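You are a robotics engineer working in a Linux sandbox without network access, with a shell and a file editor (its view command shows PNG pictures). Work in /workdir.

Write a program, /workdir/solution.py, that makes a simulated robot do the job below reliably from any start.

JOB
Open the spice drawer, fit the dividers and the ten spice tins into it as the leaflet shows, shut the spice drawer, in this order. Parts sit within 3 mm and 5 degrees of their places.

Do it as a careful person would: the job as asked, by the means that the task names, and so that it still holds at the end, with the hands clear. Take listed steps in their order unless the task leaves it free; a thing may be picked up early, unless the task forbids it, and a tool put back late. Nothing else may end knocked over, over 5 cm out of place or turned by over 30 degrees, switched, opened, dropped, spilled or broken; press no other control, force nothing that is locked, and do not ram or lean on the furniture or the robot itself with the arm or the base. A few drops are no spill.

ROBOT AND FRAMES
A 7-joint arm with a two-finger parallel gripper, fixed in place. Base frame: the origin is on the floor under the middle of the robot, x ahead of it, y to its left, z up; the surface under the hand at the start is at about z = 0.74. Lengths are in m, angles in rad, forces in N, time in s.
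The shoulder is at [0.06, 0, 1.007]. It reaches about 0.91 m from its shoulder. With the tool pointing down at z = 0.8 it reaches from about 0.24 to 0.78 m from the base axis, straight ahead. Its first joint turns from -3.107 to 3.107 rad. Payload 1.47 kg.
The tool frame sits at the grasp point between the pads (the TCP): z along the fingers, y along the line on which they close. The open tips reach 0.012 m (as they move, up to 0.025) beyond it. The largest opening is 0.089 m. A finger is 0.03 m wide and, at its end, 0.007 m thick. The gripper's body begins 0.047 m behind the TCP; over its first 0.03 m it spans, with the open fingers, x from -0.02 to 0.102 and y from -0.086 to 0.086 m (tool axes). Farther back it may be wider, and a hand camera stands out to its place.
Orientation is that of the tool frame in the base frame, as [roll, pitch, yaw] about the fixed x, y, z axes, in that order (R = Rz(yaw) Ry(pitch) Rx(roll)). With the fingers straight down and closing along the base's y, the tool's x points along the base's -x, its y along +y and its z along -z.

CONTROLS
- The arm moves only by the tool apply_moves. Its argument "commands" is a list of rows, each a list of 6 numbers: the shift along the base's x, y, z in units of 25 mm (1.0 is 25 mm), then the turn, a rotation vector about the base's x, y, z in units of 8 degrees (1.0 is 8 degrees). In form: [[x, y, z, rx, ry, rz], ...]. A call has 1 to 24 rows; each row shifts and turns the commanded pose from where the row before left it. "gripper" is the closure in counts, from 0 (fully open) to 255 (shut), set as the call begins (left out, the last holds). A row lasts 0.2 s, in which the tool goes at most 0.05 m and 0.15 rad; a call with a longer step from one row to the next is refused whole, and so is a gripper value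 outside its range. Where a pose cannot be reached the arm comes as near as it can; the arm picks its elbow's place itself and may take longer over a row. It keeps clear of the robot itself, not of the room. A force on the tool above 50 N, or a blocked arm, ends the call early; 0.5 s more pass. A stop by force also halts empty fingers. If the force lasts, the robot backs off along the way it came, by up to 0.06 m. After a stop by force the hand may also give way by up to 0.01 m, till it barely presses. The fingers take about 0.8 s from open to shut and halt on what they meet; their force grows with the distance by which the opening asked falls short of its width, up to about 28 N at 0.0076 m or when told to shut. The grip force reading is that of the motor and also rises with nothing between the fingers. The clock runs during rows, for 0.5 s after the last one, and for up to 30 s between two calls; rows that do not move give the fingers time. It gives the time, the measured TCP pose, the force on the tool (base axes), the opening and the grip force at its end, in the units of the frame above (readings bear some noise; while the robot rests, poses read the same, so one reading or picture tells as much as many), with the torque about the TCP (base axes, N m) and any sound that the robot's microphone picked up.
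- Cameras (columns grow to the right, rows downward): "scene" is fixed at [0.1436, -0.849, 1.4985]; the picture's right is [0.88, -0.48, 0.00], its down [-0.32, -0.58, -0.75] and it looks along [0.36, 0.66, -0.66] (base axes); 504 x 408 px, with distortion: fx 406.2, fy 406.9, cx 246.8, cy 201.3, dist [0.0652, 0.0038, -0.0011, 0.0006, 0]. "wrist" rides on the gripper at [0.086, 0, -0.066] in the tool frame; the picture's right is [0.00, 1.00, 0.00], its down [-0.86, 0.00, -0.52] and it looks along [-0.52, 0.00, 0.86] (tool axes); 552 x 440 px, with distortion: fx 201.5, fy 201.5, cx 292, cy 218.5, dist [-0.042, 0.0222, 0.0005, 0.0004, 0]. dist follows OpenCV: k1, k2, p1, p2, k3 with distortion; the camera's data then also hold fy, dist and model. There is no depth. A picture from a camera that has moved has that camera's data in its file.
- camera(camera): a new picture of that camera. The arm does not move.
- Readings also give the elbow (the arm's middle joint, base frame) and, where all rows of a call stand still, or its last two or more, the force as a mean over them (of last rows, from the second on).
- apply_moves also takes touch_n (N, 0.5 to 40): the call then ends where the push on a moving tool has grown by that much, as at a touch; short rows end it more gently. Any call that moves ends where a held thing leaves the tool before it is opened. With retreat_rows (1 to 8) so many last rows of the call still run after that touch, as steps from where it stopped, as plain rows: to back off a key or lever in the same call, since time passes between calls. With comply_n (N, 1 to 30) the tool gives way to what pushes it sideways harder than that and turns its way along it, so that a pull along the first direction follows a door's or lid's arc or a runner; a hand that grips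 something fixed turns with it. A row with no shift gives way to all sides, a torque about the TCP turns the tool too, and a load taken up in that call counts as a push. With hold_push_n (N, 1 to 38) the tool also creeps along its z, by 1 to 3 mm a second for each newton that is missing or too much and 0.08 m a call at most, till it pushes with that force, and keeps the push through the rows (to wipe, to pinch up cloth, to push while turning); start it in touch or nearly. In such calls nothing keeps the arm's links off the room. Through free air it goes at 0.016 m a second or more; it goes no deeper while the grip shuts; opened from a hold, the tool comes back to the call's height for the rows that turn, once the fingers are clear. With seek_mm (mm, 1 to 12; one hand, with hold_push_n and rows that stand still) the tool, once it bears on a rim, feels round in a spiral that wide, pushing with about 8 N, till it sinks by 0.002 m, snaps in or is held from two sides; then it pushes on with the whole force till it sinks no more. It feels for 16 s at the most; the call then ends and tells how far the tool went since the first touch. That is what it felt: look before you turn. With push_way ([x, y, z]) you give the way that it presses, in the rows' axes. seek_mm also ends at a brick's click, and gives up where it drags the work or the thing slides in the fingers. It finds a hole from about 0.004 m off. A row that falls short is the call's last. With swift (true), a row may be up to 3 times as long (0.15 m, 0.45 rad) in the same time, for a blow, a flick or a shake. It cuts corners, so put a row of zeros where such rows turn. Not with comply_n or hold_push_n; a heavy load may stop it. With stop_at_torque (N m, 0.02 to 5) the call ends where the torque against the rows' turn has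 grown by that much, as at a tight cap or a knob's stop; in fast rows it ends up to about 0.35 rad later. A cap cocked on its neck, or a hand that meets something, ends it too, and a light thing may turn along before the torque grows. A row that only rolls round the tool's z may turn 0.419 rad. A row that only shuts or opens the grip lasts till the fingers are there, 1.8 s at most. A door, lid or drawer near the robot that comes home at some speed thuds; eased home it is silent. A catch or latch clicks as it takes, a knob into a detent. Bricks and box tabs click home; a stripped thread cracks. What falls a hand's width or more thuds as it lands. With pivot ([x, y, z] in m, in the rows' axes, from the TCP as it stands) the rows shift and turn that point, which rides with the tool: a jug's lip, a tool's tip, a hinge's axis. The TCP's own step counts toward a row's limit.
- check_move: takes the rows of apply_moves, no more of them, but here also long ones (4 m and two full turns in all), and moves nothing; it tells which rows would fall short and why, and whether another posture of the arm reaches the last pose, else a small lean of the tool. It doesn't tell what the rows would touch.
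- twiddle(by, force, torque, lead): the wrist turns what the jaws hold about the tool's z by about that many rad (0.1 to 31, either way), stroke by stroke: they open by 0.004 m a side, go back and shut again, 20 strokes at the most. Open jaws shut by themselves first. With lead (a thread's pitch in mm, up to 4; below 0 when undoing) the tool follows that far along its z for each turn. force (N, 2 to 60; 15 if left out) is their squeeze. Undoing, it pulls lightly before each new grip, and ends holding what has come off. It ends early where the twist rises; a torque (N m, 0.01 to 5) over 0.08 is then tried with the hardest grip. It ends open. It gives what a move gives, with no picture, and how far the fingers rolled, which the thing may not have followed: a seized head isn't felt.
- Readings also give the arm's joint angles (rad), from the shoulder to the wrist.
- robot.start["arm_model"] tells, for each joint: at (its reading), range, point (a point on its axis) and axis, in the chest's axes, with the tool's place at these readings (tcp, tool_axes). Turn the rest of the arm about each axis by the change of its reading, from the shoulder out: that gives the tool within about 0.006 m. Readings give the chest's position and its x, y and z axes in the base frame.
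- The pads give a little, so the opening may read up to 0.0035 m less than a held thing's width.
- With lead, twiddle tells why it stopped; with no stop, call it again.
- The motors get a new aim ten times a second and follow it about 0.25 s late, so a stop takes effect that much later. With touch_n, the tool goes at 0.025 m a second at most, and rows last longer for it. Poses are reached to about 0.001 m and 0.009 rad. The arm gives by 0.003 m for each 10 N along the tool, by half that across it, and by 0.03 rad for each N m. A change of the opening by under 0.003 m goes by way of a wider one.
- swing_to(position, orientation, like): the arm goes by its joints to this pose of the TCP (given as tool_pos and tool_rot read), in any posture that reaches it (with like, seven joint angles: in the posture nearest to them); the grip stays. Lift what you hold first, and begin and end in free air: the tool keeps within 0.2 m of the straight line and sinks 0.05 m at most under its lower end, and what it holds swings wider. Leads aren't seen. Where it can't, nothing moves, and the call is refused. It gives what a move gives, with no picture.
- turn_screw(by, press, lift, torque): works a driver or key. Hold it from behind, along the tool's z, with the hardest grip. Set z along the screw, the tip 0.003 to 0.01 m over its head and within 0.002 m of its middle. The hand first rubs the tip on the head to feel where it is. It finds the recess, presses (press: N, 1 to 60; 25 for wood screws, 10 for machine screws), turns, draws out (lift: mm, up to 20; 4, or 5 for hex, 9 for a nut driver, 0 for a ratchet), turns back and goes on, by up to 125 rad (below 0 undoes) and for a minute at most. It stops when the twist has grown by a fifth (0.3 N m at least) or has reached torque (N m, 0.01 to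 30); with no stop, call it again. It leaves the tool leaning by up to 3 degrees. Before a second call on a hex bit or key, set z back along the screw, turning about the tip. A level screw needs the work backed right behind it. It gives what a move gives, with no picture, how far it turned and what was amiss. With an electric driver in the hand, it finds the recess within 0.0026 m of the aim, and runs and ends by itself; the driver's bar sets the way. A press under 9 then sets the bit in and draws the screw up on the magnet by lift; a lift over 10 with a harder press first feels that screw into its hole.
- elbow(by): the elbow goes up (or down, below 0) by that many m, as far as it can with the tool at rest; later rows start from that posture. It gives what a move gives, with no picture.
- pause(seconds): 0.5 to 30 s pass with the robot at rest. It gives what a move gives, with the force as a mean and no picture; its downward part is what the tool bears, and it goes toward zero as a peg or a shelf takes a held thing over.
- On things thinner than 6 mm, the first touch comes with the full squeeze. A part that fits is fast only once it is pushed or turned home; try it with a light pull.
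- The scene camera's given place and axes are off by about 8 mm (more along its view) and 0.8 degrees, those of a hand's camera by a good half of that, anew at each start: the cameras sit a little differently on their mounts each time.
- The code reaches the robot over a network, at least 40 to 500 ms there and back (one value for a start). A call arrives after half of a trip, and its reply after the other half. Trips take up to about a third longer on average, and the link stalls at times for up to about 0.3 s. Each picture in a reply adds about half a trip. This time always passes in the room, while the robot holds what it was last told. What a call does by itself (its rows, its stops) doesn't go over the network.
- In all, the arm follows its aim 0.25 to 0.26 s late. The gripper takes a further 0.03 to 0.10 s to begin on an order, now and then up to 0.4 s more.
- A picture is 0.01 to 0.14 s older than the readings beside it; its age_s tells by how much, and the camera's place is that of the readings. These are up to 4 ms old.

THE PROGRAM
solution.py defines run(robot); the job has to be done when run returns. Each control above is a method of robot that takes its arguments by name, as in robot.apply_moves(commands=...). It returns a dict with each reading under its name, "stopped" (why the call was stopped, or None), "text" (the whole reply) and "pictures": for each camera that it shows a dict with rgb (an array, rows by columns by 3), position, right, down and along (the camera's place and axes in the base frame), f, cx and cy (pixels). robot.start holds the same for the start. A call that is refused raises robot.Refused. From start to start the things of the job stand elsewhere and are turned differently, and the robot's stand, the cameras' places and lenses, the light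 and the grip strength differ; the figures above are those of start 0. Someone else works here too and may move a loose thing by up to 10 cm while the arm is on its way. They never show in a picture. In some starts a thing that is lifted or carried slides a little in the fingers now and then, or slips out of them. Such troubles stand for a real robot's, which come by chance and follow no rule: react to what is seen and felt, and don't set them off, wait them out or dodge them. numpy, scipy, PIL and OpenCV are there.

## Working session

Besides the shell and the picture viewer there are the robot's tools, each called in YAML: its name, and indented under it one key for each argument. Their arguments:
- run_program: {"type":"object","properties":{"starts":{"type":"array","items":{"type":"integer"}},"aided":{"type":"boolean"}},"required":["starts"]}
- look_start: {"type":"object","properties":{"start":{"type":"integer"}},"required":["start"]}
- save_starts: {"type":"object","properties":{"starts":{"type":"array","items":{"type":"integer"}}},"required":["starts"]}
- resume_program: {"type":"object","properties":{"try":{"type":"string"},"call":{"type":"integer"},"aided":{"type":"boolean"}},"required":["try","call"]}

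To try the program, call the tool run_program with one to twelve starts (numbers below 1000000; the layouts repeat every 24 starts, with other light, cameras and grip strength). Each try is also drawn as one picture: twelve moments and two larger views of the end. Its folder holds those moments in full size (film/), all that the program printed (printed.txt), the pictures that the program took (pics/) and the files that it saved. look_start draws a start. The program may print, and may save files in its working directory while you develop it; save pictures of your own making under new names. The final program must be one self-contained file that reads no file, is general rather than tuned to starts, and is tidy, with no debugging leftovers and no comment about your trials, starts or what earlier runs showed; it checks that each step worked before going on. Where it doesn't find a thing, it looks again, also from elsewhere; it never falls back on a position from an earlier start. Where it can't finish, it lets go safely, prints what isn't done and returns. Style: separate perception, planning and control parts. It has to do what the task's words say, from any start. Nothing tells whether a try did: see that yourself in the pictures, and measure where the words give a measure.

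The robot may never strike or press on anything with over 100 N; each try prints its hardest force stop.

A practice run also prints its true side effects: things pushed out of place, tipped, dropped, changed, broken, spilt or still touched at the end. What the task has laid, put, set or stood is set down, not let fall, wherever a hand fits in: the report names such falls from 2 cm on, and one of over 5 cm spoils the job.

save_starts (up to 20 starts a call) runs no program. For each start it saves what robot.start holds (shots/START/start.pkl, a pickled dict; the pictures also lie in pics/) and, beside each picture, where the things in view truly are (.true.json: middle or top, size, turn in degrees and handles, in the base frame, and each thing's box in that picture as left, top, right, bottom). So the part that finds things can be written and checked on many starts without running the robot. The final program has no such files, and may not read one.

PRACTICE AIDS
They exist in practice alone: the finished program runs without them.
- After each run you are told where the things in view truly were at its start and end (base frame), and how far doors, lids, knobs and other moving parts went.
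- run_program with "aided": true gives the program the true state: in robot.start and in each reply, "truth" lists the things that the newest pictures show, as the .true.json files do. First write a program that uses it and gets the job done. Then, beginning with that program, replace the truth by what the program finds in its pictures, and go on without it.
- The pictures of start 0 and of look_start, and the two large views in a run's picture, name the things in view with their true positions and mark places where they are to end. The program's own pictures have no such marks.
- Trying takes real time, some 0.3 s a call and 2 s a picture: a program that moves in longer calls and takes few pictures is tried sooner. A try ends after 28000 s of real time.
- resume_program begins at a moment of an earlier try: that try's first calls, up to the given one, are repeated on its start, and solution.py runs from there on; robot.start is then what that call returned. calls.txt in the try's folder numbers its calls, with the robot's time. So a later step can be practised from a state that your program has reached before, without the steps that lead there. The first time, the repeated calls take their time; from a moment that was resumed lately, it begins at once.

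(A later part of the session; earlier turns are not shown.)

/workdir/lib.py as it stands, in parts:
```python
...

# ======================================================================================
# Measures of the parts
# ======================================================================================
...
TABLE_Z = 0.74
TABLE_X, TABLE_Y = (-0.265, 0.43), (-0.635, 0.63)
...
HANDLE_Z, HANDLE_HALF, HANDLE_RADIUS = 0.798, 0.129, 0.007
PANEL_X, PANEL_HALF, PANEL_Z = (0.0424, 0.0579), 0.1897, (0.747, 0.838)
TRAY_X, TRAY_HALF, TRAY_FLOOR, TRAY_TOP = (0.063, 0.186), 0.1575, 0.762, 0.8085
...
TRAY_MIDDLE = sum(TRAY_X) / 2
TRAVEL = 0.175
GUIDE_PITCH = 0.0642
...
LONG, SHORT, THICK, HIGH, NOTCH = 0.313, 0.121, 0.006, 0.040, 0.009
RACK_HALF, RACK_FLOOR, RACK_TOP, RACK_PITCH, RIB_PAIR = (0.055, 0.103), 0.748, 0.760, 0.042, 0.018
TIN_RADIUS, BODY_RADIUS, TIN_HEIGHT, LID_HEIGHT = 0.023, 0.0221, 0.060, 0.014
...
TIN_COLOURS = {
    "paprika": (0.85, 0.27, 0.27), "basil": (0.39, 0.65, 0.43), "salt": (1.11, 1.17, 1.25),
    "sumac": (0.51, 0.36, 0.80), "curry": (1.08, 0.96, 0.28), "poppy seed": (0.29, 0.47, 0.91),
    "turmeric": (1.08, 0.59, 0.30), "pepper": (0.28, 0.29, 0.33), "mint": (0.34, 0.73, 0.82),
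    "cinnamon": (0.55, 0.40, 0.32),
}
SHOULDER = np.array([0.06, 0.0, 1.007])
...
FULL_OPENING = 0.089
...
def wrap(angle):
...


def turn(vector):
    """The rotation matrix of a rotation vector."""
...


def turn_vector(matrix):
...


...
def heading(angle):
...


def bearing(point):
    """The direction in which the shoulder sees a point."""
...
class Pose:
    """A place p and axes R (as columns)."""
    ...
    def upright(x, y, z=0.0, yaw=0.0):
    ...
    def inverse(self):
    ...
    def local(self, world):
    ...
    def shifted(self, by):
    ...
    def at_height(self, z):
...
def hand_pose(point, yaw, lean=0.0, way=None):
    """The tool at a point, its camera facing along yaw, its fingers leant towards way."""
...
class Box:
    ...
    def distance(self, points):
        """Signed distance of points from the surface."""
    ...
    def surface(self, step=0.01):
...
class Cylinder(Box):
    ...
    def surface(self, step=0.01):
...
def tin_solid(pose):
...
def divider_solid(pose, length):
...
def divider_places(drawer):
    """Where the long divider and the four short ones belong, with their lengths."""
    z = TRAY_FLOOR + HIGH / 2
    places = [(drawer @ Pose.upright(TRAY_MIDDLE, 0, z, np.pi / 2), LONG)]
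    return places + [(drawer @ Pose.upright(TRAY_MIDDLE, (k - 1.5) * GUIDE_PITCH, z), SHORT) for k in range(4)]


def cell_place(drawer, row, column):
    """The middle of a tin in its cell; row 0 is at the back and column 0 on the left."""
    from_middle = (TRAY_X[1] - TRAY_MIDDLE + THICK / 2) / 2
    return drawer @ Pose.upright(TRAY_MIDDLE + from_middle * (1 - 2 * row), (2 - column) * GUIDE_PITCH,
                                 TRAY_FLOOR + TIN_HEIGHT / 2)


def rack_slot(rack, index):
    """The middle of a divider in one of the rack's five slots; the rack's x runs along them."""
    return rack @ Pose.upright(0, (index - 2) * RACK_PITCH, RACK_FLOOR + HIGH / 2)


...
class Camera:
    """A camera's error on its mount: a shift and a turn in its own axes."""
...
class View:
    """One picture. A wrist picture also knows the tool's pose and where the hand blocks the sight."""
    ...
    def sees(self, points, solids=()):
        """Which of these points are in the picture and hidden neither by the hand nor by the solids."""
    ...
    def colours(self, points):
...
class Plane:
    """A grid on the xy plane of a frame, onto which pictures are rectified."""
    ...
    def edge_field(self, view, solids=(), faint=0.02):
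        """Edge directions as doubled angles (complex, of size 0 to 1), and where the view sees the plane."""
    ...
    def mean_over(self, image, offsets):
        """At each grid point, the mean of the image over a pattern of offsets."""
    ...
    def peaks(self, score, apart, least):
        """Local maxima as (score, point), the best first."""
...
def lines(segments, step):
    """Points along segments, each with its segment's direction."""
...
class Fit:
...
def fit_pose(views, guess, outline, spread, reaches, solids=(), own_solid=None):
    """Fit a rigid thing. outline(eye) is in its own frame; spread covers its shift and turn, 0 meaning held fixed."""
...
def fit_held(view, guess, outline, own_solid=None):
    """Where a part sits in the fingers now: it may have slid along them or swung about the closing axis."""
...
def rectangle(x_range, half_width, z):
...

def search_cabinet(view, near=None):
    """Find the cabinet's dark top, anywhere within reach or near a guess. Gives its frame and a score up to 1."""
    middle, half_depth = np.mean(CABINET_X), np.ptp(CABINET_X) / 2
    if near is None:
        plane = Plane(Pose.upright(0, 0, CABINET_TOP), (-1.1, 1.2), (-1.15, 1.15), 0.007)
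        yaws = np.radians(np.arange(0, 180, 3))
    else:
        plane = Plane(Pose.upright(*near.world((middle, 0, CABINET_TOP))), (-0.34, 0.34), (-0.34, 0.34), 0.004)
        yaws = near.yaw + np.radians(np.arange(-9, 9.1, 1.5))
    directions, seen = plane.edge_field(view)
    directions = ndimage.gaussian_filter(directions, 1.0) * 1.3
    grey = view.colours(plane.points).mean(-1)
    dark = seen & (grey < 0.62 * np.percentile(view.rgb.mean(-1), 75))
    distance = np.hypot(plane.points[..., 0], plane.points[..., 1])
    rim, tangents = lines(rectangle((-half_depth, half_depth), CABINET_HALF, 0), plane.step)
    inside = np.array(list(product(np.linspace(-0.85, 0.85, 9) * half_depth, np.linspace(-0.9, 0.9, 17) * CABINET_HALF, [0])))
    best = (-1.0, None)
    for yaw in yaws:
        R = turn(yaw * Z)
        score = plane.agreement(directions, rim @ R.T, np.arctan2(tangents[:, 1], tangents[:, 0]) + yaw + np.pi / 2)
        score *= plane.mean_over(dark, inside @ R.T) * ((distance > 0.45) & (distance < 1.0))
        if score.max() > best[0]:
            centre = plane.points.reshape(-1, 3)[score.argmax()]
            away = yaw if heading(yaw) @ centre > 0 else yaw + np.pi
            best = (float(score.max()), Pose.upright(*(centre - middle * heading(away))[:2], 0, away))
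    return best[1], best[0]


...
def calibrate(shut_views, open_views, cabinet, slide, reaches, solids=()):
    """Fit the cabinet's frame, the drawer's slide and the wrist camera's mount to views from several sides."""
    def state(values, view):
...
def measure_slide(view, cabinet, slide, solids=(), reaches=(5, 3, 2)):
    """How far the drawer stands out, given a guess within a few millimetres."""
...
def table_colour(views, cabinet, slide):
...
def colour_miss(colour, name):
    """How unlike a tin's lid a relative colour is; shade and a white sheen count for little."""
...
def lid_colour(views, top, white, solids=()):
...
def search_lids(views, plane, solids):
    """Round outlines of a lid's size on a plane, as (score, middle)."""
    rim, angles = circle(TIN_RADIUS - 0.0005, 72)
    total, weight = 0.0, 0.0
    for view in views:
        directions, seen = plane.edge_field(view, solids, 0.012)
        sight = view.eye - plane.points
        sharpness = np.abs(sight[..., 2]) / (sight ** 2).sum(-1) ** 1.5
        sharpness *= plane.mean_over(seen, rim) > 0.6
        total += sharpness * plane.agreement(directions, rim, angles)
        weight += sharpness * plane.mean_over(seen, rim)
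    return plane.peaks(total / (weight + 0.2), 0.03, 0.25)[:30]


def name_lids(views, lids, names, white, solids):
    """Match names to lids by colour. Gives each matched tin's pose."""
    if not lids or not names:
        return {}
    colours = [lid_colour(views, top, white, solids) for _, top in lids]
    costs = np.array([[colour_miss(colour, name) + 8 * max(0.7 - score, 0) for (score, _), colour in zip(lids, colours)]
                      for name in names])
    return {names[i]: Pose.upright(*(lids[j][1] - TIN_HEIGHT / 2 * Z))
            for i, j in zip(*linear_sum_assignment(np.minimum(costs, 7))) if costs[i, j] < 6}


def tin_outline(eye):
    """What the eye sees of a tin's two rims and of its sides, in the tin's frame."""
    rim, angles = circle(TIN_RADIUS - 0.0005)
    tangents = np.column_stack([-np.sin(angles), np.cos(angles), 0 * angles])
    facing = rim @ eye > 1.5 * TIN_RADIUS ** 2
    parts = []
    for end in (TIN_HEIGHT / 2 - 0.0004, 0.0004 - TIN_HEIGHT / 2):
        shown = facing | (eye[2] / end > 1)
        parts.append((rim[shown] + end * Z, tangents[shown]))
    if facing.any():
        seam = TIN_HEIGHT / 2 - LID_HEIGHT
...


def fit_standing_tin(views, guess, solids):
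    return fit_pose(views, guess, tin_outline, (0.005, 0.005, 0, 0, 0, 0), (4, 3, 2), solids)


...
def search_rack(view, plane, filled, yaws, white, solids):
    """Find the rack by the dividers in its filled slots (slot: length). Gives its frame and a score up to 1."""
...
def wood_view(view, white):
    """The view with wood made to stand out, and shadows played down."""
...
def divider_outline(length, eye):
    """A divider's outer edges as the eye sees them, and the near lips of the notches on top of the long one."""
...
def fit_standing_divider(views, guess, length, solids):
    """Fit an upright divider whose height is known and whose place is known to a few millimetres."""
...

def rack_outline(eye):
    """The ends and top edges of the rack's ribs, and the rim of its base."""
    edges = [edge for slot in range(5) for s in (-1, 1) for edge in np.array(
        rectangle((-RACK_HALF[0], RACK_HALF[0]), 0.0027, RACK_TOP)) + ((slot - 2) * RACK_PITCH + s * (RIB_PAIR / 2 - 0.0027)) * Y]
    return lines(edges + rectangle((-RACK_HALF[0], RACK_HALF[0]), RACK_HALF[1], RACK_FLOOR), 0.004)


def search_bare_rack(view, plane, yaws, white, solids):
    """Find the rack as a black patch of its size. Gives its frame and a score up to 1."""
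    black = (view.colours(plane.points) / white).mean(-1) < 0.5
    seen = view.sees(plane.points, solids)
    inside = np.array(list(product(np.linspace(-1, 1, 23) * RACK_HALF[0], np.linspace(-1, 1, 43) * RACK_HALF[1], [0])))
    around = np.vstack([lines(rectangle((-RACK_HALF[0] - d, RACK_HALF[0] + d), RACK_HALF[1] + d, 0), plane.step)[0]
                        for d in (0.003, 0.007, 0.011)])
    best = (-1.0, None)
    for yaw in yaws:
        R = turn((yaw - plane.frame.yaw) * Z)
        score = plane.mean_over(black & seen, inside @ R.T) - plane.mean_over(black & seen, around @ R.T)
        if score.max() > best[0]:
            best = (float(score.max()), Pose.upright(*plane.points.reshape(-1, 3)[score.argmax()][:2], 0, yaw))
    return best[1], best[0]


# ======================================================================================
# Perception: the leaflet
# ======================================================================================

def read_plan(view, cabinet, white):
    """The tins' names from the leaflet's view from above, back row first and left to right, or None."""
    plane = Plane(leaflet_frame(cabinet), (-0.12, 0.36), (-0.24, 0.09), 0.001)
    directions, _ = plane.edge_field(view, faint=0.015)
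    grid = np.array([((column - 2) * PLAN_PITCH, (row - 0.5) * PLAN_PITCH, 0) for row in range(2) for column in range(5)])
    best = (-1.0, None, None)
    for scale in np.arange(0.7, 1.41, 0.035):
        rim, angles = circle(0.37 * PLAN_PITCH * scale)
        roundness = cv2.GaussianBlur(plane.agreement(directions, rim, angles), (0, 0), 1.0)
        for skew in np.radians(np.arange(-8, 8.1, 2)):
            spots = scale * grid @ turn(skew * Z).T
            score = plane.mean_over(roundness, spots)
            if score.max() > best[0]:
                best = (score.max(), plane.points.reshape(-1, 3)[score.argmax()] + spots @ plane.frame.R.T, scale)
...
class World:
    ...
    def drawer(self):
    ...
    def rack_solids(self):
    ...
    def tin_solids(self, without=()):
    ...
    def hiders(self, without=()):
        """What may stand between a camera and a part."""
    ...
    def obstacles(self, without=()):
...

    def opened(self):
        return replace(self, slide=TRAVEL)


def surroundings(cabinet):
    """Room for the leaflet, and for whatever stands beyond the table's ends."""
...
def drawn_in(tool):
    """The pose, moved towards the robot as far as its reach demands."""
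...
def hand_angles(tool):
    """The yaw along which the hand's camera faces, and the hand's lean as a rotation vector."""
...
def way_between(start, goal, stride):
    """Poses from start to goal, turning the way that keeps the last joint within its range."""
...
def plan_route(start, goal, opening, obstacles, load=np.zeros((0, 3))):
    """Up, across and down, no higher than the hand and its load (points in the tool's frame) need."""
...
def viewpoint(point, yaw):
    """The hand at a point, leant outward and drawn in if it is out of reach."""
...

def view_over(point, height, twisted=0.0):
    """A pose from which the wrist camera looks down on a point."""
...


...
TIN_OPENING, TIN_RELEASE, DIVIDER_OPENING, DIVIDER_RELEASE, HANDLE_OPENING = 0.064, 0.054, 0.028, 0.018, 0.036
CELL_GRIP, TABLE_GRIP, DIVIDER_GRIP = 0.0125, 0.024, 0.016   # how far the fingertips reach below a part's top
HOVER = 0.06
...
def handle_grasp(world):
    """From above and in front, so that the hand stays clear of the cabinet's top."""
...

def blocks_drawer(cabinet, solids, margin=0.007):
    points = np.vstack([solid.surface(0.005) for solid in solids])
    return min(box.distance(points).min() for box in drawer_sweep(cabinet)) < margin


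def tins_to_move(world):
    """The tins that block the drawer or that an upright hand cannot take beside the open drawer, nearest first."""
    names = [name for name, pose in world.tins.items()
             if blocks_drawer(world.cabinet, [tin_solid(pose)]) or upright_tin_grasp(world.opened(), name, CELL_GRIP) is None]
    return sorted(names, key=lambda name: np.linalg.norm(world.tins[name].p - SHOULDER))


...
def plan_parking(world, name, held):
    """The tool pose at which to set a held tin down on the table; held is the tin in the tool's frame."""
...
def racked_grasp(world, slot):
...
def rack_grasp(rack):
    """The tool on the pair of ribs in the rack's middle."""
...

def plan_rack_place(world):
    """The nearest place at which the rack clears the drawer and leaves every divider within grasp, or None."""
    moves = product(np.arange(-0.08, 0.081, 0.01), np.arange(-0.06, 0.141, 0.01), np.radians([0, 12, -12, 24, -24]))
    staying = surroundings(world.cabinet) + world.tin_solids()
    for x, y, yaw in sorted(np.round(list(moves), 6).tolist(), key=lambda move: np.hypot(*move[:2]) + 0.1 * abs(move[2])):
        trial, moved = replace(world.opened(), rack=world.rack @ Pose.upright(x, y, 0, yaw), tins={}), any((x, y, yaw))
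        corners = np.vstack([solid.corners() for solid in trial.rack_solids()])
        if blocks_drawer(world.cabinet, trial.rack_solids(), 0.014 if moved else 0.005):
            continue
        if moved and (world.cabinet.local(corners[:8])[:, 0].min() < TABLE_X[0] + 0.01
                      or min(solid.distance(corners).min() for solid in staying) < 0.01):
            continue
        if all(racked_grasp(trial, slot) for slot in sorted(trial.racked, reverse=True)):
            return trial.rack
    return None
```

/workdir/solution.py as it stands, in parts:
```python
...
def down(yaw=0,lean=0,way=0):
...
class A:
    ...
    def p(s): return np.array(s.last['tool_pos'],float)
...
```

```bash
cd /workdir; cat > src/d_control.py <<'E'

# ======================================================================================
# Control
# ======================================================================================

class Slipped(Exception):
    """The part has left the fingers."""


class Unfinished(Exception):
    """The job cannot go on."""


class Arm:
    """The arm, its gripper and its cameras. A stride is the way that the tool goes in one row."""
    BRISK, LADEN, SLOW, CREEP = 0.047, 0.036, 0.01, 0.002
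    REST = [0.0] * 6

    def __init__(self, robot):
        self.robot, self.state = robot, robot.start
        self.camera = Camera()
        self.on_tool = self.pose.inverse() @ View(robot.start["pictures"]["wrist"], self.camera).given
        self.gripped = None     # the width of what the fingers hold

    @property
    def pose(self):
        return Pose(np.array(self.state["tool_pos"], float), Rotation.from_euler("xyz", self.state["tool_rot"]).as_matrix())

    @property
    def opening(self):
        return self.state["width"]

    @property
    def elbow_astray(self):
        return abs(wrap(self.state["joint angles"][2])) > 0.6

    def look(self):
        return View(self.robot.camera(camera="wrist")["pictures"]["wrist"], self.camera, self.on_tool, self.opening)

    def look_at_scene(self):
        return View(self.robot.camera(camera="scene")["pictures"]["scene"], Camera())

    def send(self, rows, **options):
        """Run rows; tells whether they were stopped early."""
        for first in range(0, len(rows), 24):
            self.state = self.robot.apply_moves(commands=rows[first:first + 24], **options)
            stopped = self.state["stopped"] is not None
            if self.gripped and stopped and "touch_n" not in options:
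                self.state = self.robot.apply_moves(commands=[self.REST] * 2)
            if self.gripped and self.opening < self.gripped - 0.003:
                self.gripped = None
                raise Slipped
            if stopped:
                return True
        return False

    def move(self, goals, stride=None, touch=None, opening=None):
        """Go through these poses in turn; tells whether the move was stopped early."""
        stride = stride or (self.LADEN if self.gripped else self.BRISK)
        rows, here = [], self.pose
        for goal in goals:
            if np.linalg.norm(goal.p - here.p) < 0.004 and goal is not goals[-1] and np.allclose(goal.R, here.R, atol=0.02):
                continue
            rows += [self.REST] if rows else []
            for pose in way_between(here, goal, stride):
                rows.append([*((pose.p - here.p) / 0.025).tolist(), *(turn_vector(pose.R @ here.R.T) / np.radians(8)).tolist()])
                here = pose
        options = {} if touch is None else {"touch_n": touch}
        if opening is not None:
            options["gripper"] = self.counts(opening)
        return self.send(rows, **options)

    def settle(self, goal, tolerance, marks=((0, 0, 0),), tries=4):
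        """Correct the pose till these points in the tool's frame are over their places; gives the miss left."""
        for attempt in range(tries + 1):
            miss = np.linalg.norm((self.pose.world(marks) - goal.world(marks)) * (1, 1, 0.4), axis=1).max()
            if miss < tolerance or attempt == tries:
                return miss
            self.move([goal])

    def swing(self, point):
        """Go by the joints to a high point, with the hand upright and the elbow up."""
        tool = hand_pose(point, bearing(point) + np.pi)
        self.state = self.robot.swing_to(position=tool.p.tolist(), orientation=Rotation.from_matrix(tool.R).as_euler("xyz").tolist(),
                                         like=[float(bearing(point)), -0.2, 0.0, 1.9, 0.0, 1.4, 0.0])

    @staticmethod
    def counts(opening):
        return int(np.clip(round(255 * (1 - opening / FULL_OPENING)), 0, 255))

    def open(self, opening):
        self.gripped = None
        self.send([self.REST], gripper=self.counts(opening))

    def squeeze(self, width):
        """Shut the fingers; tells whether they hold something of about this width."""
        self.send([self.REST], gripper=255)
        holds = width - 0.0035 < self.opening < width + 0.003
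        self.gripped = self.opening if holds else None
        return holds
E
cat > src/e_job.py <<'E'

# ======================================================================================
# The job
# ======================================================================================

# Where the hand looks from, in the cabinet's frame: x, y, z and the yaw of its camera.
CABINET_VIEWS = [(-0.02, -0.14, 1.02, np.pi / 2), (0.0, 0.0, 1.0, np.pi), (-0.02, 0.14, 1.02, -np.pi / 2)]
LEAFLET_VIEWS = [(-0.03, 0.29, 1.0, -np.pi / 2), (0.02, 0.24, 0.97, -np.pi / 2), (0.0, 0.15, 1.0, np.pi / 2)]
TIN_VIEWS = [(-0.09, -0.06, 1.0, np.pi), (-0.06, -0.38, 1.0, 2.5), (0.06, -0.36, 1.0, np.pi / 2)]
DRAWER_VIEWS = [(-0.07, -0.03, 0.94, -np.pi / 2), (-0.09, 0.0, 0.93, np.pi), (-0.07, 0.03, 0.94, np.pi / 2)]


class Job:
    def __init__(self, robot):
        self.arm, self.world = Arm(robot), World()
        self.first_scene = View(robot.start["pictures"]["scene"], Camera())
        self.plan = None            # the tins' names, cell by cell
        self.rack_home = None       # where the rack stood, while it is out of the drawer's way
        self.shut_views = []

    # ---- Getting about ----

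    def travel(self, goal, opening=None, load=np.zeros((0, 3)), without=()):
        arm = self.arm
        route = plan_route(arm.pose, goal, max(arm.opening, opening or 0), self.world.obstacles(without), load)
        if arm.move(route, opening=opening):
            raise Unfinished("the arm met something on its way")
        if np.linalg.norm(arm.pose.p - route[-1].p) > 0.012:
            arm.move(route[-1:])

    def rise(self, by, stride=None):
        self.arm.move([drawn_in(self.arm.pose.shifted(by * Z))], stride)

    def go_home(self):
        self.arm.move([drawn_in(self.arm.pose.at_height(max(self.arm.pose.p[2], 1.04)))])
        self.arm.swing(self.world.cabinet.world((-0.17, 0.05, 1.1)))

    def look_from(self, x, y, z, yaw):
        cabinet = self.world.cabinet
        self.travel(viewpoint(cabinet.world((x, y, z)), cabinet.yaw + yaw), None if self.arm.gripped else FULL_OPENING)
        return self.arm.look()

    def take(self, grasp, width, opening, tolerance=0.0012):
        """Come down round a part and grip it; tells whether it is held."""
        arm = self.arm
        arm.move([grasp.shifted(0.03 * Z)], opening=opening)
        arm.settle(grasp.shifted(0.03 * Z), 0.002, tries=2)
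        arm.move([grasp], touch=4)
        if arm.pose.p[2] < grasp.p[2] + 0.004:
            arm.settle(grasp, tolerance, tries=2)
            if arm.squeeze(width):
                return True
            arm.open(opening)
        self.rise(HOVER)
        return False

    # ---- Finding things ----

    def find_cabinet(self):
        """Find the cabinet from afar, then measure it, and the wrist camera's mount, from three sides."""
        world, views = self.world, [self.first_scene]
        for _ in range(3):
            world.cabinet, score = search_cabinet(views)
            self.go_home()
            if score < 0.7:
                world.cabinet, _ = search_cabinet([self.arm.look_at_scene()])
            self.shut_views = [self.look_from(*spot) for spot in CABINET_VIEWS]
            rough, _ = search_cabinet(self.shut_views, world.cabinet)
            world.cabinet, _, fit = calibrate(self.shut_views, [], rough, 0.0, (10, 7, 5, 4, 3, 2, 2))
            if fit.support > 0.6:
                world.white = table_colour(self.shut_views, world.cabinet, 0.0)
                return
            self.arm.camera.error, views = np.zeros(6), []
            for angle in np.radians([-60, -15, 30, 75]):
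                self.arm.move([drawn_in(self.arm.pose.at_height(1.15))])
                self.arm.swing(SHOULDER + 0.55 * heading(angle) + 0.15 * Z)
                views.append(self.arm.look())
        raise Unfinished("the spice drawer was not found")

    def read_leaflet(self):
        for spot in LEAFLET_VIEWS:
            view = self.look_from(*spot)
            if self.world.rack is None:
                self.spot_rack(view)
            self.plan = read_plan(view, self.world.cabinet, self.world.white)
            if self.plan:
                return
        raise Unfinished("the leaflet could not be read")

    def spot_rack(self, view, near=None):
        """Look for the rack in a view, on the cabinet's left or near a guess; tells whether it is there."""
        world = self.world
        if near is None:
            plane, yaws = Plane(world.cabinet, (-0.42, 0.3), (-0.1, 0.65), 0.003), world.cabinet.yaw + np.radians(np.arange(-60, 61, 2))
        else:
            plane, yaws = Plane(near, (-0.2, 0.2), (-0.2, 0.2), 0.002), near.yaw + np.radians(np.arange(-14, 15, 2))
        rack, score = locate_rack(view, plane, yaws, world.racked, world.white, world.hiders())
        if score > 0.45:
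            world.rack = rack
        return score > 0.45

    def find_rack(self):
        for spot in [(-0.1, 0.3, 1.02, np.pi), *LEAFLET_VIEWS]:
            if self.spot_rack(self.look_from(*spot)):
                return
        raise Unfinished("the rack with the dividers was not found")

    def find_tins(self, names):
        """Look over the table till these tins are all found."""
        world, views = self.world, []
        plane = Plane(world.cabinet.at_height(TABLE_Z + TIN_HEIGHT), (TABLE_X[0] - 0.02, 0.38), (TABLE_Y[0] - 0.02, TABLE_Y[1]), 0.002)
        further = [(-0.1, 0.3, 1.0, np.pi)], [(-0.12, -0.2, 0.95, np.pi / 2), (-0.15, -0.5, 0.95, 2.3)], [(0.12, -0.3, 0.98, 1.2)]
        for spots in (TIN_VIEWS, *further):
            views += [self.look_from(*spot) for spot in spots]
            found = locate_tins(views, plane, names, world.white, world.hiders(names) + world.rack_solids())
            world.tins.update(found)
            if len(found) == len(names):
                return
        raise Unfinished("no sight of: " + ", ".join(name for name in names if name not in found))

    def spot_tin(self, name, within):
        """Look for a tin near where it is thought to be; tells whether it is there."""
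        world = self.world
        plane = Plane(world.tins[name].shifted(TIN_HEIGHT / 2 * Z), (-within, within), (-within, within), 0.0015)
        found = locate_tins([self.arm.look()], plane, [name], world.white, world.hiders([name]))
        world.tins.update(found)
        return bool(found)

    def loose_tins(self):
        return [name for name in TIN_COLOURS if name not in self.world.tins or not self.world.in_tray(name)]

    def check_slide(self, view, solids=()):
        world = self.world
        fits = [measure_slide(view, world.cabinet, world.slide + more, [*world.tin_solids(), *solids]) for more in (0, -0.006, -0.012)]
        slide, fit = max(fits, key=lambda pair: pair[1].support)
        if fit.support > 0.5:
            world.move_drawer(slide)

    # ---- The rack ----

    def drag_rack(self, goal):
        arm, world = self.arm, self.world
        for _ in range(5):
            self.travel(rack_grasp(world.rack).shifted(0.1 * Z), RIB_PAIR + 0.011)
            expected = world.rack
            if not self.spot_rack(arm.look(), expected):
                self.find_rack()
            elif np.linalg.norm(world.rack.world((0, 0.1, 0)) - goal.world((0, 0.1, 0))) + np.linalg.norm(world.rack.p - goal.p) < 0.01:
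                return
            elif np.linalg.norm(world.rack.p - expected.p) < 0.015 and self.take(rack_grasp(world.rack), RIB_PAIR, RIB_PAIR + 0.011):
                held = arm.pose.inverse() @ world.rack
                try:
                    arm.move([goal @ held.inverse()], arm.SLOW, touch=12)
                    arm.settle(goal @ held.inverse(), 0.002, tries=1)
                except Slipped:
                    pass
                world.rack = Pose.upright(*(arm.pose @ held).p[:2], 0, (arm.pose @ held).yaw)
                arm.open(RIB_PAIR + 0.011)
        raise Unfinished("the rack could not be moved")

    def make_way(self):
        """Move the rack and the tins out of the drawer's way, and look that it is clear."""
        world = self.world
        for _ in range(4):
            place = plan_rack_place(world)
            if place is None:
                raise Unfinished("there is no room for the rack beside the open drawer")
            in_way, rack_stays = tins_to_move(world), np.allclose(place.p, world.rack.p) and np.allclose(place.R, world.rack.R)
            if rack_stays and not in_way:
                return
            if not rack_stays:
                self.rack_home = self.rack_home or world.rack
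                self.drag_rack(place)
            for name in in_way:
                self.park_tin(name)
            self.find_tins(list(TIN_COLOURS))
        raise Unfinished("the drawer's way could not be cleared")

    def return_rack(self):
        if self.rack_home is not None:
            self.drag_rack(self.rack_home)

    # ---- The drawer ----

    def slide_drawer(self, slide):
        """Take the handle, bring the drawer near one end of its travel and ease it against the stop."""
        arm, world = self.arm, self.world
        grasp = handle_grasp(world)
        self.travel(grasp.shifted(0.09 * Z), HANDLE_OPENING)
        if not self.take(grasp, 2 * HANDLE_RADIUS, HANDLE_OPENING, 0.002):
            return
        start, before, outward = arm.pose, world.slide, -world.cabinet.R[:, 0]
        beyond = 0.004 if slide else -0.004
        try:
            arm.move([start.shifted((slide - before - 2 * beyond) * outward)], touch=10)
            arm.move([start.shifted((slide - before + beyond) * outward)], arm.CREEP / 2, touch=5)
        except Slipped:
            pass
        world.move_drawer(float(np.clip(before + (arm.pose.p - start.p) @ outward, 0, TRAVEL)))
        arm.open(HANDLE_OPENING)
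        self.rise(0.09)

    def open_drawer(self):
        world = self.world
        for _ in range(3):
            self.slide_drawer(TRAVEL)
            if world.slide > TRAVEL - 0.01:
                views = [self.look_from(*spot) for spot in DRAWER_VIEWS]
                world.cabinet, slide, fit = calibrate(self.shut_views, views, world.cabinet, world.slide, (6, 4, 3, 2, 2), world.tin_solids())
                world.move_drawer(slide)
                if fit.support > 0.6 and slide > TRAVEL - 0.005:
                    return
        raise Unfinished("the drawer did not open")

    def keep_drawer_open(self):
        if self.world.slide < TRAVEL - 0.006:
            self.slide_drawer(TRAVEL)

    def shut_drawer(self):
        world = self.world
        for _ in range(3):
            self.slide_drawer(0.0)
            self.check_slide(self.look_from(-0.06, 0.0, 0.93, -np.pi / 2))
            if world.slide < 0.002:
                return
        raise Unfinished("the drawer did not shut")

    # ---- The dividers ----

    def take_divider(self, slot):
        """Grip the divider in a slot of the rack; gives its pose in the tool's frame, or None."""
        arm, world, length = self.arm, self.world, self.world.racked[slot]
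        planned = racked_grasp(world, slot)
        if planned is None:
            raise Unfinished("a divider cannot be grasped")
        self.travel(planned.shifted(HOVER * Z), DIVIDER_OPENING)
        view, expected = arm.look(), rack_slot(world.rack, slot)
        if not self.spot_rack(view, world.rack):
            self.find_rack()
            return None
        pose, fit = fit_standing_divider([wood_view(view, world.white)], rack_slot(world.rack, slot), length, world.hiders())
        if fit.support < 0.7 or np.linalg.norm(pose.p - expected.p) > 0.008 or abs(wrap(pose.yaw - expected.yaw)) > 0.1:
            return None
        grasp = pose @ expected.inverse() @ planned
        if not self.take(grasp, THICK, DIVIDER_OPENING):
            return None
        return arm.pose.inverse() @ Pose.upright(*pose.p, hand_angles(arm.pose)[0])

    def see_held_divider(self, held, length):
        view = self.arm.look()
        pose, fit = fit_held(wood_view(view, self.world.white), view.tool @ held, partial(divider_outline, length),
                             partial(divider_solid, length=length))
        self.check_slide(view, [divider_solid(pose, length)])
        return view.tool.inverse() @ pose if fit.support > 0.6 else held

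    def insert_divider(self, index, held):
        """Lower the held divider into its guides, feeling for them where it catches; tells whether it is down."""
        arm, world = self.arm, self.world
        place, length = divider_places(world.drawer)[index]
        self.travel(place.at_height(PANEL_Z[1] + HIGH / 2 + 0.008) @ held.inverse(), load=divider_solid(held, length).surface())
        for along, across in [(0, 0), (1.2, 0), (-1.2, 0), (0, 1.3), (0, -1.3), (2.4, 0), (-2.4, 0), (0, 0), (1.2, 1.3), (-1.2, -1.3)]:
            held = self.see_held_divider(held, length)
            place = divider_places(world.drawer)[index][0] @ Pose.upright(along / 1000, across / 1000)
            ends = held.world([(s * length / 2, 0, -HIGH / 2) for s in (-1, 1)])
            arm.move([place.at_height(TRAY_TOP + HIGH / 2 + 0.008) @ held.inverse()], touch=4)
            above = place.at_height(TRAY_TOP + HIGH / 2 + 0.003) @ held.inverse()
            arm.settle(above, 0.0005, ends, 6)
            height = np.inf
            while True:
                arm.move([place.shifted(-0.003 * Z) @ held.inverse()], touch=4)
                height, before = (arm.pose @ held).p[2] - place.p[2], height
                if height < 0.002:
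                    return True
                if height > before - 0.002 or height > HIGH - 0.002:
                    break
            arm.move([arm.pose.at_height(above.p[2] + 0.005)], arm.SLOW)
        return False

    def divider_seated(self, index):
        world = self.world
        place, length = divider_places(world.drawer)[index]
        pose, fit = fit_standing_divider([wood_view(self.arm.look(), world.white)], place, length, world.hiders())
        return fit.support > 0.6 and np.linalg.norm(pose.p - place.p) < 0.003

    def fit_divider(self, index):
        arm, world = self.arm, self.world
        for _ in range(8):
            self.keep_drawer_open()
            slot = max(world.racked)
            held = self.take_divider(slot)
            if held is None:
                continue
            del world.racked[slot]
            try:
                self.rise(0.025, arm.SLOW)
                if not self.insert_divider(index, held):
                    break
            except Slipped:
                break
            arm.open(DIVIDER_RELEASE)
            self.rise(0.07)
            if self.divider_seated(index):
                world.fitted.add(index)
                return
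            break
        raise Unfinished("a divider could not be fitted")

    # ---- The tins ----

    def take_tin(self, name, choose_grasp):
        """Follow a tin to where it is now and grip it; gives its pose in the tool's frame, or None if no grasp suits."""
        arm, world = self.arm, self.world
        for _ in range(8):
            planned, expected = choose_grasp(world, name), world.tins[name]
            if planned is None:
                return None
            self.travel(planned.shifted(HOVER * Z), TIN_OPENING)
            if not self.spot_tin(name, 0.15):
                self.find_tins(self.loose_tins())
                continue
            moved = world.tins[name].p - expected.p
            if np.linalg.norm(moved) > 0.006:
                continue
            if self.take(planned.shifted(moved), 2 * TIN_RADIUS, TIN_OPENING):
                return arm.pose.inverse() @ Pose.upright(*world.tins[name].p, hand_angles(arm.pose)[0])
            self.find_tins(self.loose_tins())
        raise Unfinished(f"the {name} tin could not be gripped")

    def set_tin_down(self, name, tool, held, tolerance):
        """Lower the held tin till it stands and let go; tells whether it reached the height of its place."""
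        arm = self.arm
        foot = held.world([(0, 0, -TIN_HEIGHT / 2)])
        if not arm.move([tool.shifted(0.005 * Z)], touch=3):
            arm.settle(tool.shifted(0.004 * Z), tolerance, foot)
            arm.move([arm.pose.at_height(tool.p[2] - 0.004)], arm.CREEP, touch=2.5)
        if arm.pose.p[2] > tool.p[2] + 0.014:
            return False
        self.world.tins[name] = Pose.upright(*(arm.pose @ held).p[:2], (tool @ held).p[2])
        arm.open(TIN_RELEASE)
        self.rise(HOVER)
        return True

    def park_tin(self, name):
        """Move a tin to a free place on the table, if the hand can get at it."""
        world = self.world
        held = self.take_tin(name, any_tin_grasp)
        try:
            while held is not None:
                tool = plan_parking(world, name, held)
                if tool is None:
                    raise Unfinished(f"there is no room for the {name} tin")
                self.travel(tool.shifted(0.025 * Z), load=tin_solid(held).surface(), without=[name])
                if self.set_tin_down(name, tool, held, 0.002):
                    return
                self.find_tins([other for other in self.loose_tins() if other != name])
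        except Slipped:
            self.find_tins(self.loose_tins())

    def place_tin(self, name, cell, held):
        arm, world = self.arm, self.world
        above = cell_place(world.drawer, cell).at_height(PANEL_Z[1] + TIN_HEIGHT / 2)
        self.travel(above @ held.inverse(), load=tin_solid(held).surface(), without=[name])
        for _ in range(3):
            view = arm.look()
            pose, fit = fit_held(view, view.tool @ held, tin_outline)
            held = view.tool.inverse() @ pose if fit.support > 0.5 else held
            self.check_slide(view, [tin_solid(pose)])
            tool = cell_place(world.drawer, cell) @ held.inverse()
            arm.move([tool.shifted(0.048 * Z)])
            if self.set_tin_down(name, tool, held, 0.0006):
                return
            arm.move([above @ held.inverse()])
        raise Unfinished(f"the {name} tin does not go into its cell")

    def tin_miss(self, name, cell):
        return np.linalg.norm(self.world.tins[name].p - cell_place(self.world.drawer, cell).p)

    def fit_tin(self, name, cell):
        world = self.world
        for _ in range(8):
            self.keep_drawer_open()
            held = self.take_tin(name, partial(upright_tin_grasp, depth=CELL_GRIP))
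            if held is None:
                self.park_tin(name)
                continue
            try:
                self.place_tin(name, cell, held)
            except Slipped:
                self.find_tins(self.loose_tins())
                continue
            if self.spot_tin(name, 0.045) and self.tin_miss(name, cell) < 0.0018:
                return
        raise Unfinished(f"the {name} tin could not be fitted")

    # ---- The whole ----

    def survey(self):
        self.find_cabinet()
        self.read_leaflet()
        if self.world.rack is None:
            self.find_rack()
        self.find_tins(list(TIN_COLOURS))

    def fit_dividers(self):
        for index in range(5):
            self.fit_divider(index)

    def fit_tins(self):
        for cell, name in enumerate(self.plan):
            self.fit_tin(name, cell)

    def withdraw(self):
        """Set down whatever is still held, and take the hand away."""
        arm = self.arm
        if arm.gripped:
            width, arm.gripped = arm.gripped, None
            arm.move([arm.pose.at_height(TABLE_Z + 0.03)], touch=3)
            arm.open(width + 0.01)
        arm.move([drawn_in(arm.pose.at_height(max(arm.pose.p[2], 1.03)))])


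def run(robot):
    job = Job(robot)
    steps = [("look over the table", job.survey), ("clear the drawer's way", job.make_way), ("open the drawer", job.open_drawer),
             ("fit the dividers", job.fit_dividers), ("fit the tins", job.fit_tins), ("shut the drawer", job.shut_drawer),
             ("put the rack back", job.return_rack)]
    try:
        while steps:
            steps[0][1]()
            print("Done:", steps.pop(0)[0])
    except (Unfinished, robot.Refused) as trouble:
        print(f"Stopped, as {trouble}. Not done:", "; ".join(step for step, _ in steps))
    job.withdraw()
E
python - <<'E'
s=open('/workdir/src/a_base.py').read()
def sub(a,b,new):
    global s
    s=s[:s.index(a)]+new+s[s.index(b):] if b else s[:s.index(a)]+new
s=s.replace("(k - 1.5) * GUIDE_PITCH, z), SHORT)","(1.5 - k) * GUIDE_PITCH, z, np.pi), SHORT)")
sub("def cell_place(","def rack_slot(",'''def cell_place(drawer, cell):
    """The middle of a tin in its cell; cells count from the left, the back row first."""
    row, column = divmod(cell, 5)
    from_middle = (TRAY_X[1] - TRAY_MIDDLE + THICK / 2) / 2
    return drawer @ Pose.upright(TRAY_MIDDLE + from_middle * (1 - 2 * row), (2 - column) * GUIDE_PITCH,
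                                 TRAY_FLOOR + TIN_HEIGHT / 2, np.pi)


''')
open('/workdir/src/a_base.py','w').write(s)

s=open('/workdir/src/c_plan.py').read()
s=s.replace('''    def opened(self):
        return replace(self, slide=TRAVEL)
''','''    def in_tray(self, name):
        x, y, z = self.drawer.local(self.tins[name].p)
        return TRAY_X[0] < x < TRAY_X[1] and abs(y) < TRAY_HALF and z > TRAY_FLOOR + TIN_RADIUS

    def move_drawer(self, slide):
        shift = (self.slide - slide) * self.cabinet.R[:, 0]
        self.tins = {name: pose.shifted(shift) if self.in_tray(name) else pose for name, pose in self.tins.items()}
        self.slide = slide

    def opened(self):
        return replace(self, slide=TRAVEL)
''')
sub("def view_over(","# ======================================================================================\n# Planning: grasps","")
s=s.replace('''def blocks_drawer(cabinet, solids, margin=0.007):
    points = np.vstack([solid.surface(0.005) for solid in solids])
    return''','''def blocks_drawer(cabinet, points, margin=0.007):
    return''').replace("blocks_drawer(world.cabinet, [tin_solid(pose)])","blocks_drawer(world.cabinet, tin_solid(pose).surface())")
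sub("def plan_rack_place(",None,'''def plan_rack_place(world):
    """The nearest place at which the rack clears the drawer and leaves every divider within grasp, or None."""
    moves = product(np.arange(-8, 9) / 100, np.arange(-6, 15) / 100, np.radians([0, 12, -12, 24, -24]))
    shape = world.rack.local(np.vstack([solid.surface(0.012) for solid in world.rack_solids()]))
    staying = surroundings(world.cabinet) + world.tin_solids()
    for x, y, yaw in sorted(moves, key=lambda move: np.hypot(*move[:2]) + 0.1 * abs(move[2])):
        place, slack = world.rack @ Pose.upright(x, y, 0, yaw), 0.006 if any((x, y, yaw)) else 0.0
        points = place.world(shape)
        if blocks_drawer(world.cabinet, points, 0.005 + 1.5 * slack):
            continue
        if slack and (world.cabinet.local(points[points[:, 2] < RACK_FLOOR])[:, 0].min() < TABLE_X[0] + 0.01
                      or min(solid.distance(points).min() for solid in staying) < 0.01):
            continue
        if all(racked_grasp(replace(world.opened(), rack=place @ Pose.upright(0, np.sign(slot - 2) * slack), tins={}), slot)
               for slot in (4, 0, 3, 1)):
            return place
    return None
''')
open('/workdir/src/c_plan.py','w').write(s)

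s=open('/workdir/src/b_see.py').read()
s=s.replace("def search_cabinet(view, near=None):","def search_cabinet(views, near=None):")
s=s.replace('''    directions, seen = plane.edge_field(view)
    directions = ndimage.gaussian_filter(directions, 1.0) * 1.3
    grey = view.colours(plane.points).mean(-1)
    dark = seen & (grey < 0.62 * np.percentile(view.rgb.mean(-1), 75))
''','''    directions, dark, sightings = 0j, 0.0, 1e-6
    for view in views:
        edges, seen = plane.edge_field(view)
        directions, sightings = directions + edges, sightings + seen
        dark += seen & (view.colours(plane.points).mean(-1) < 0.62 * np.percentile(view.rgb.mean(-1), 75))
    directions, dark = ndimage.gaussian_filter(directions / sightings, 1.0) * 1.3, dark / sightings
''')
sub("def name_lids(","def tin_outline(","")
sub("def fit_standing_tin(","# ======================================================================================\n# Perception: dividers",'''def locate_tins(views, plane, names, white, solids):
    """The poses of those named tins whose lids lie on the plane."""
    tins, costs = [], []
    for score, top in search_lids(views, plane, solids):
        near = sorted((view for view in views if view.sees(top[None], solids)[0]), key=lambda view: np.linalg.norm(view.eye - top))[:2]
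        if near:
            others = [tin_solid(other) for other in tins if np.linalg.norm(other.p - top) < 0.15]
            pose, fit = fit_pose(near, Pose.upright(*(top - TIN_HEIGHT / 2 * Z)), tin_outline, (0.004, 0.004, 0, 0, 0, 0),
                                 (4, 3, 2), solids + others)
            if fit.support > 0.5 and score + fit.support > 1.25 and all(np.linalg.norm(pose.p - other.p) > 0.042 for other in tins):
                colour = lid_colour(near, pose.p + TIN_HEIGHT / 2 * Z, white, solids)
                tins.append(pose)
                costs.append([colour_miss(colour, name) + 4 * max(1.6 - score - fit.support, 0) for name in TIN_COLOURS])
    if not tins:
        return {}
    costs, all_names = np.array(costs), list(TIN_COLOURS)
    return {all_names[j]: tins[i] for i, j in zip(*linear_sum_assignment(np.minimum(costs, 8)))
            if costs[i, j] < 6.5 and all_names[j] in names}


''')
s=s.replace("return plane.peaks(total / (weight + 0.2), 0.03, 0.25)[:30]","return plane.peaks(total / (weight + 0.2), 0.02, 0.45)[:30]")
sub("def rack_outline(","# ======================================================================================\n# Perception: the leaflet",'''def rack_outline(eye):
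    """The ends and top edges of the rack's ribs, and the rim of its base."""
    edges = [edge for slot in range(5) for s in (-1, 1) for edge in np.array(
        rectangle((-RACK_HALF[0], RACK_HALF[0]), 0.0027, RACK_TOP)) + ((slot - 2) * RACK_PITCH + s * (RIB_PAIR / 2 - 0.0027)) * Y]
    return lines(edges + rectangle((-RACK_HALF[0], RACK_HALF[0]), RACK_HALF[1], RACK_FLOOR), 0.004)


def search_bare_rack(view, plane, yaws, white, solids):
    """Find the rack as a black patch of its size. Gives its frame and a score up to 1."""
    points = plane.points + (RACK_FLOOR + 0.003 - plane.frame.p[2]) * Z
    black = ((view.colours(points) / white).mean(-1) < 0.6) & view.sees(points, solids)
    inside = np.array(list(product(np.linspace(-1, 1, 23) * RACK_HALF[0], np.linspace(-1, 1, 43) * RACK_HALF[1], [0])))
    around = np.vstack([lines(rectangle((-RACK_HALF[0] - d, RACK_HALF[0] + d), RACK_HALF[1] + d, 0), plane.step)[0]
                        for d in (0.003, 0.007, 0.011)])
    best = (-1.0, None)
    for yaw in yaws:
        R = turn((yaw - plane.frame.yaw) * Z)
        score = plane.mean_over(black, inside @ R.T) - plane.mean_over(black, around @ R.T)
        if score.max() > best[0]:
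            best = (float(score.max()), Pose.upright(*plane.points.reshape(-1, 3)[score.argmax()][:2], 0, yaw))
    return best[1], best[0]


def locate_rack(view, plane, yaws, filled, white, solids):
    """The rack's frame, by its dividers if it holds any, and a score up to 1."""
    spread, reaches = (0.004, 0.004, 0, 0, 0, 0.03), (5, 3, 2, 2)
    if not filled:
        rough, score = search_bare_rack(view, plane, yaws, white, solids)
        return fit_pose([view], rough, rack_outline, spread, reaches, solids)[0], score

    def outline(eye):
        slots = [(rack_slot(Pose.upright(0, 0), slot).p, length) for slot, length in filled.items()]
        parts = [(divider_outline(length, eye - at), at) for at, length in slots]
        return np.vstack([points + at for (points, _), at in parts]), np.vstack([tangents for (_, tangents), _ in parts])

    rough, score = search_rack(view, plane, filled, yaws, white, solids)
    return fit_pose([wood_view(view, white)], rough, outline, spread, reaches, solids)[0], score


''')
open('/workdir/src/b_see.py','w').write(s)
E
cat > src/z_dev.py <<'E'


# ---------------- development wrapper (not part of the final program) ----------------
import pickle, time, traceback, os
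np.set_printoptions(suppress=True, precision=1, linewidth=220)
LOG = []
def log(*a):
    with open('dev.txt', 'a') as f: print(*a, file=f)
class Recorder:
    def __init__(s, robot):
        s.r, s.start, s.Refused, s.n = robot, robot.start, robot.Refused, 0
        s.truth = robot.start.get('truth', [])
        s.f = open('rec.pkl', 'wb'); s.dump('start', {}, robot.start)
    def dump(s, name, k, r):
        r = dict(r)
        if r.get('pictures'):
            r['pictures'] = {c: {**p, 'rgb': cv2.imencode('.png', np.asarray(p['rgb'], np.uint8))[1]} for c, p in r['pictures'].items()}
        pickle.dump((name, k, r), s.f); s.f.flush()
    def __getattr__(s, name):
        def call(**k):
            r = getattr(s.r, name)(**k); s.n += 1; s.dump(name, k, r)
            s.truth = r.get('truth', s.truth)
            return r
        return call
def instrument(rec):
    def short(x):
        if isinstance(x, Pose): return f"P{x.p*1e3}y{np.degrees(x.yaw):.1f}"
        if isinstance(x, (View, np.ndarray, partial)) or callable(x): return '.'
        if isinstance(x, (list, tuple)): return '[' + ','.join(short(y) for y in x[:4]) + ']'
        if isinstance(x, float): return f'{x:.4f}'
        return str(x)
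    depth = [0]
    def trace(cls, name):
        f = getattr(cls, name)
        def g(self, *a, **k):
            log(f"{'  '*depth[0]}> {name} {' '.join(short(x) for x in a)} #{rec.n}"); depth[0] += 1
            try: r = f(self, *a, **k)
            finally: depth[0] -= 1
            if r is not None and not isinstance(r, View): log(f"{'  '*depth[0]}< {name} {short(r)}")
            return r
        setattr(cls, name, g)
    for name, f in list(vars(Job).items()):
        if callable(f) and name not in ('__init__', 'loose_tins', 'rise', 'travel', 'keep_drawer_open'): trace(Job, name)
    move = Arm.move
    def logged_move(self, goals, stride=None, touch=None, opening=None):
        try: return move(self, goals, stride, touch, opening)
        finally:
            g, s = goals[-1], self.state
            held = ''
            if self.gripped and rec.truth:
                t = min(rec.truth, key=lambda t: np.linalg.norm(self.pose.p - t['centre']))
                held = f" {t['name']} in tool {self.pose.local(t['centre'])*1e3} tilt {t.get('tilt')}"
            log(f"{'  '*depth[0]}#{rec.n} t{s['time']:.0f} to {g.p*1e3} err {(self.pose.p-g.p)*1e3} {np.degrees(turn_vector(self.pose.R@g.R.T))} F{s['wrist_force']} T{s['wrist_torque']} w{s['width']*1e3:.1f}"
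                f" q3 {s['joint angles'][2]:.2f} q7 {s['joint angles'][6]:.2f}{held} {'STOP '+s['stopped'][:90] if s['stopped'] else ''}")
    Arm.move = logged_move
    def watch(name, show):
        f = globals()[name]
        def g(*a, **k):
            t = time.process_time(); r = f(*a, **k); log(f"{'  '*depth[0]}= {name} {show(r, a)} ({time.process_time()-t:.1f}s)"); return r
        globals()[name] = g
    def off(p, word):
        L = [t for t in rec.truth if word in t['name']]
        if not L: return f'{p.p*1e3}'
        return f"err{(p.p-min(L, key=lambda t: np.linalg.norm(p.p-t['centre']))['centre'])*1e3}"
    watch('search_cabinet', lambda r, a: f'{short(r[0])} {r[1]:.2f}')
    watch('calibrate', lambda r, a: f"{short(r[0])} slide {r[1]*1e3:.1f} sup {r[2].support:.2f} cam {a[0][0].camera.error*1e3} true {[(t['handles'], t['now']) for t in rec.truth if 'handles' in t]}")
    watch('read_plan', lambda r, a: r)
    watch('locate_rack', lambda r, a: f'{short(r[0])} {r[1]:.2f}')
    watch('locate_tins', lambda r, a: ' '.join(f'{n} {off(p, n)}' for n, p in r.items()))
    watch('measure_slide', lambda r, a: f"{r[0]*1e3:.2f} sup {r[1].support:.2f} n {r[1].count} true {[t['now'] for t in rec.truth if 'now' in t]}")
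    watch('fit_held', lambda r, a: f"moved {a[1].local(r[0].p)*1e3} {np.degrees(turn_vector(a[1].R.T@r[0].R))} sup {r[1].support:.2f} {off(r[0], '')}")
    watch('fit_standing_divider', lambda r, a: f"moved {a[1].local(r[0].p)*1e3} {np.degrees(wrap(r[0].yaw-a[1].yaw)):.1f} sup {r[1].support:.2f} {off(r[0], 'divider')}")
    watch('plan_rack_place', lambda r, a: short(r))
    watch('tins_to_move', lambda r, a: r)
final_run = run
def run(robot):
    rec = Recorder(robot); instrument(rec)
    shut = Job.shut_drawer
    def shut_drawer(self):
        w = self.world; self.look_from(-0.09, 0, 0.97, np.pi)
        dr = [t for t in rec.truth if 'handles' in t]
        for t in rec.truth:
            if 'divider' in t['name'] or 'tin' in t['name']: log('FINAL', t['name'], w.drawer.local(t['centre'])*1e3, t.get('tilt'), round(t.get('yaw', 0)-np.degrees(w.cabinet.yaw), 1))
        shut(self)
    Job.shut_drawer = shut_drawer
    try: final_run(rec)
    except Exception: print(traceback.format_exc()[-1500:])
    print('calls', rec.n)
E
cat > build.sh <<'E'
#!/bin/bash
cd /workdir
cat src/a_base.py src/b_see.py src/c_plan.py src/d_control.py src/e_job.py > lib.py
if [ "$1" = final ]; then cp lib.py solution.py; else cat lib.py src/z_dev.py > solution.py; fi
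python -c "import lib" && (python -m pyflakes lib.py 2>/dev/null; true)
E
chmod +x build.sh; ./build.sh; python t10.py | cut -c1-40,150-
```

```text
0 10 shift [0. 0. 0.] 0.2 pap:0/0/r0/16c0/61/31 0/58/31 3.8
1 10 shift [0. 0. 0.] 0.1 cin:0/0/r0/18c 3.8
2 10 shift [10. 10.  0.] 0.1 sal:0/0/r0/31 0/11/31 0/6/31 4.5
3 10 shift [-10.  20.   0.] 0.2 pep:0/0/
4 10 shift [-20.  30.   0.] 0.3 tur:0/0/
5 10 shift [-0. 50.  0.] 0.3 bas:0/0/r0//24 3.9
6 10 shift [0. 0. 0.] 0.1 sum:0/0/r0/19c
7 10 shift [0. 0. 0.] 0.1 pap:0/0/r0/7cm
8 10 shift [10. 80.  0.] 1.1 pep:0/0/r0/4 4.3
9 10 shift [ 0. 50. 12.] 1.1 bas:0/0/r0/
10 10 shift [-20.  40.   0.] 0.3 sal:0/00/50/31 3.3
11 10 shift [0. 0. 0.] 0.1 sum:0/0/r0/1731 3.7
12 10 shift [0. 0. 0.] 0.1 sal:0/0/r0/15
13 10 shift [0. 0. 0.] 0.1 cin:0/-30/r0/
14 10 shift [0. 0. 0.] 0.1 cin:0/0/r0/4c/48/31 0/45/31 5.1
15 10 shift [0. 0. 0.] 0.2 sum:0/0/r0/206/32 3.6
16 10 shift [0. 0. 0.] 0.1 cur:0/0/r0/201 3.6
17 10 shift [0. 0. 0.] 0.1 bas:0/0/r0/111 0/9/31 0/5/31 4.2
18 10 shift [-20.  30.   0.] 0.7 sal:0/014/41/32 3.6
19 10 shift [-30.  40.   0.] 0.3 pap:0/0
20 10 shift [10. 70.  0.] 0.6 pep:0/0/r0
21 10 shift [-10.  10.   0.] 0.1 bas:0/-
22 10 shift [0. 0. 0.] 0.1 cur:0/0/r0/8c
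23 10 shift [0. 0. 0.] 0.1 bas:0/0/r0/15
```

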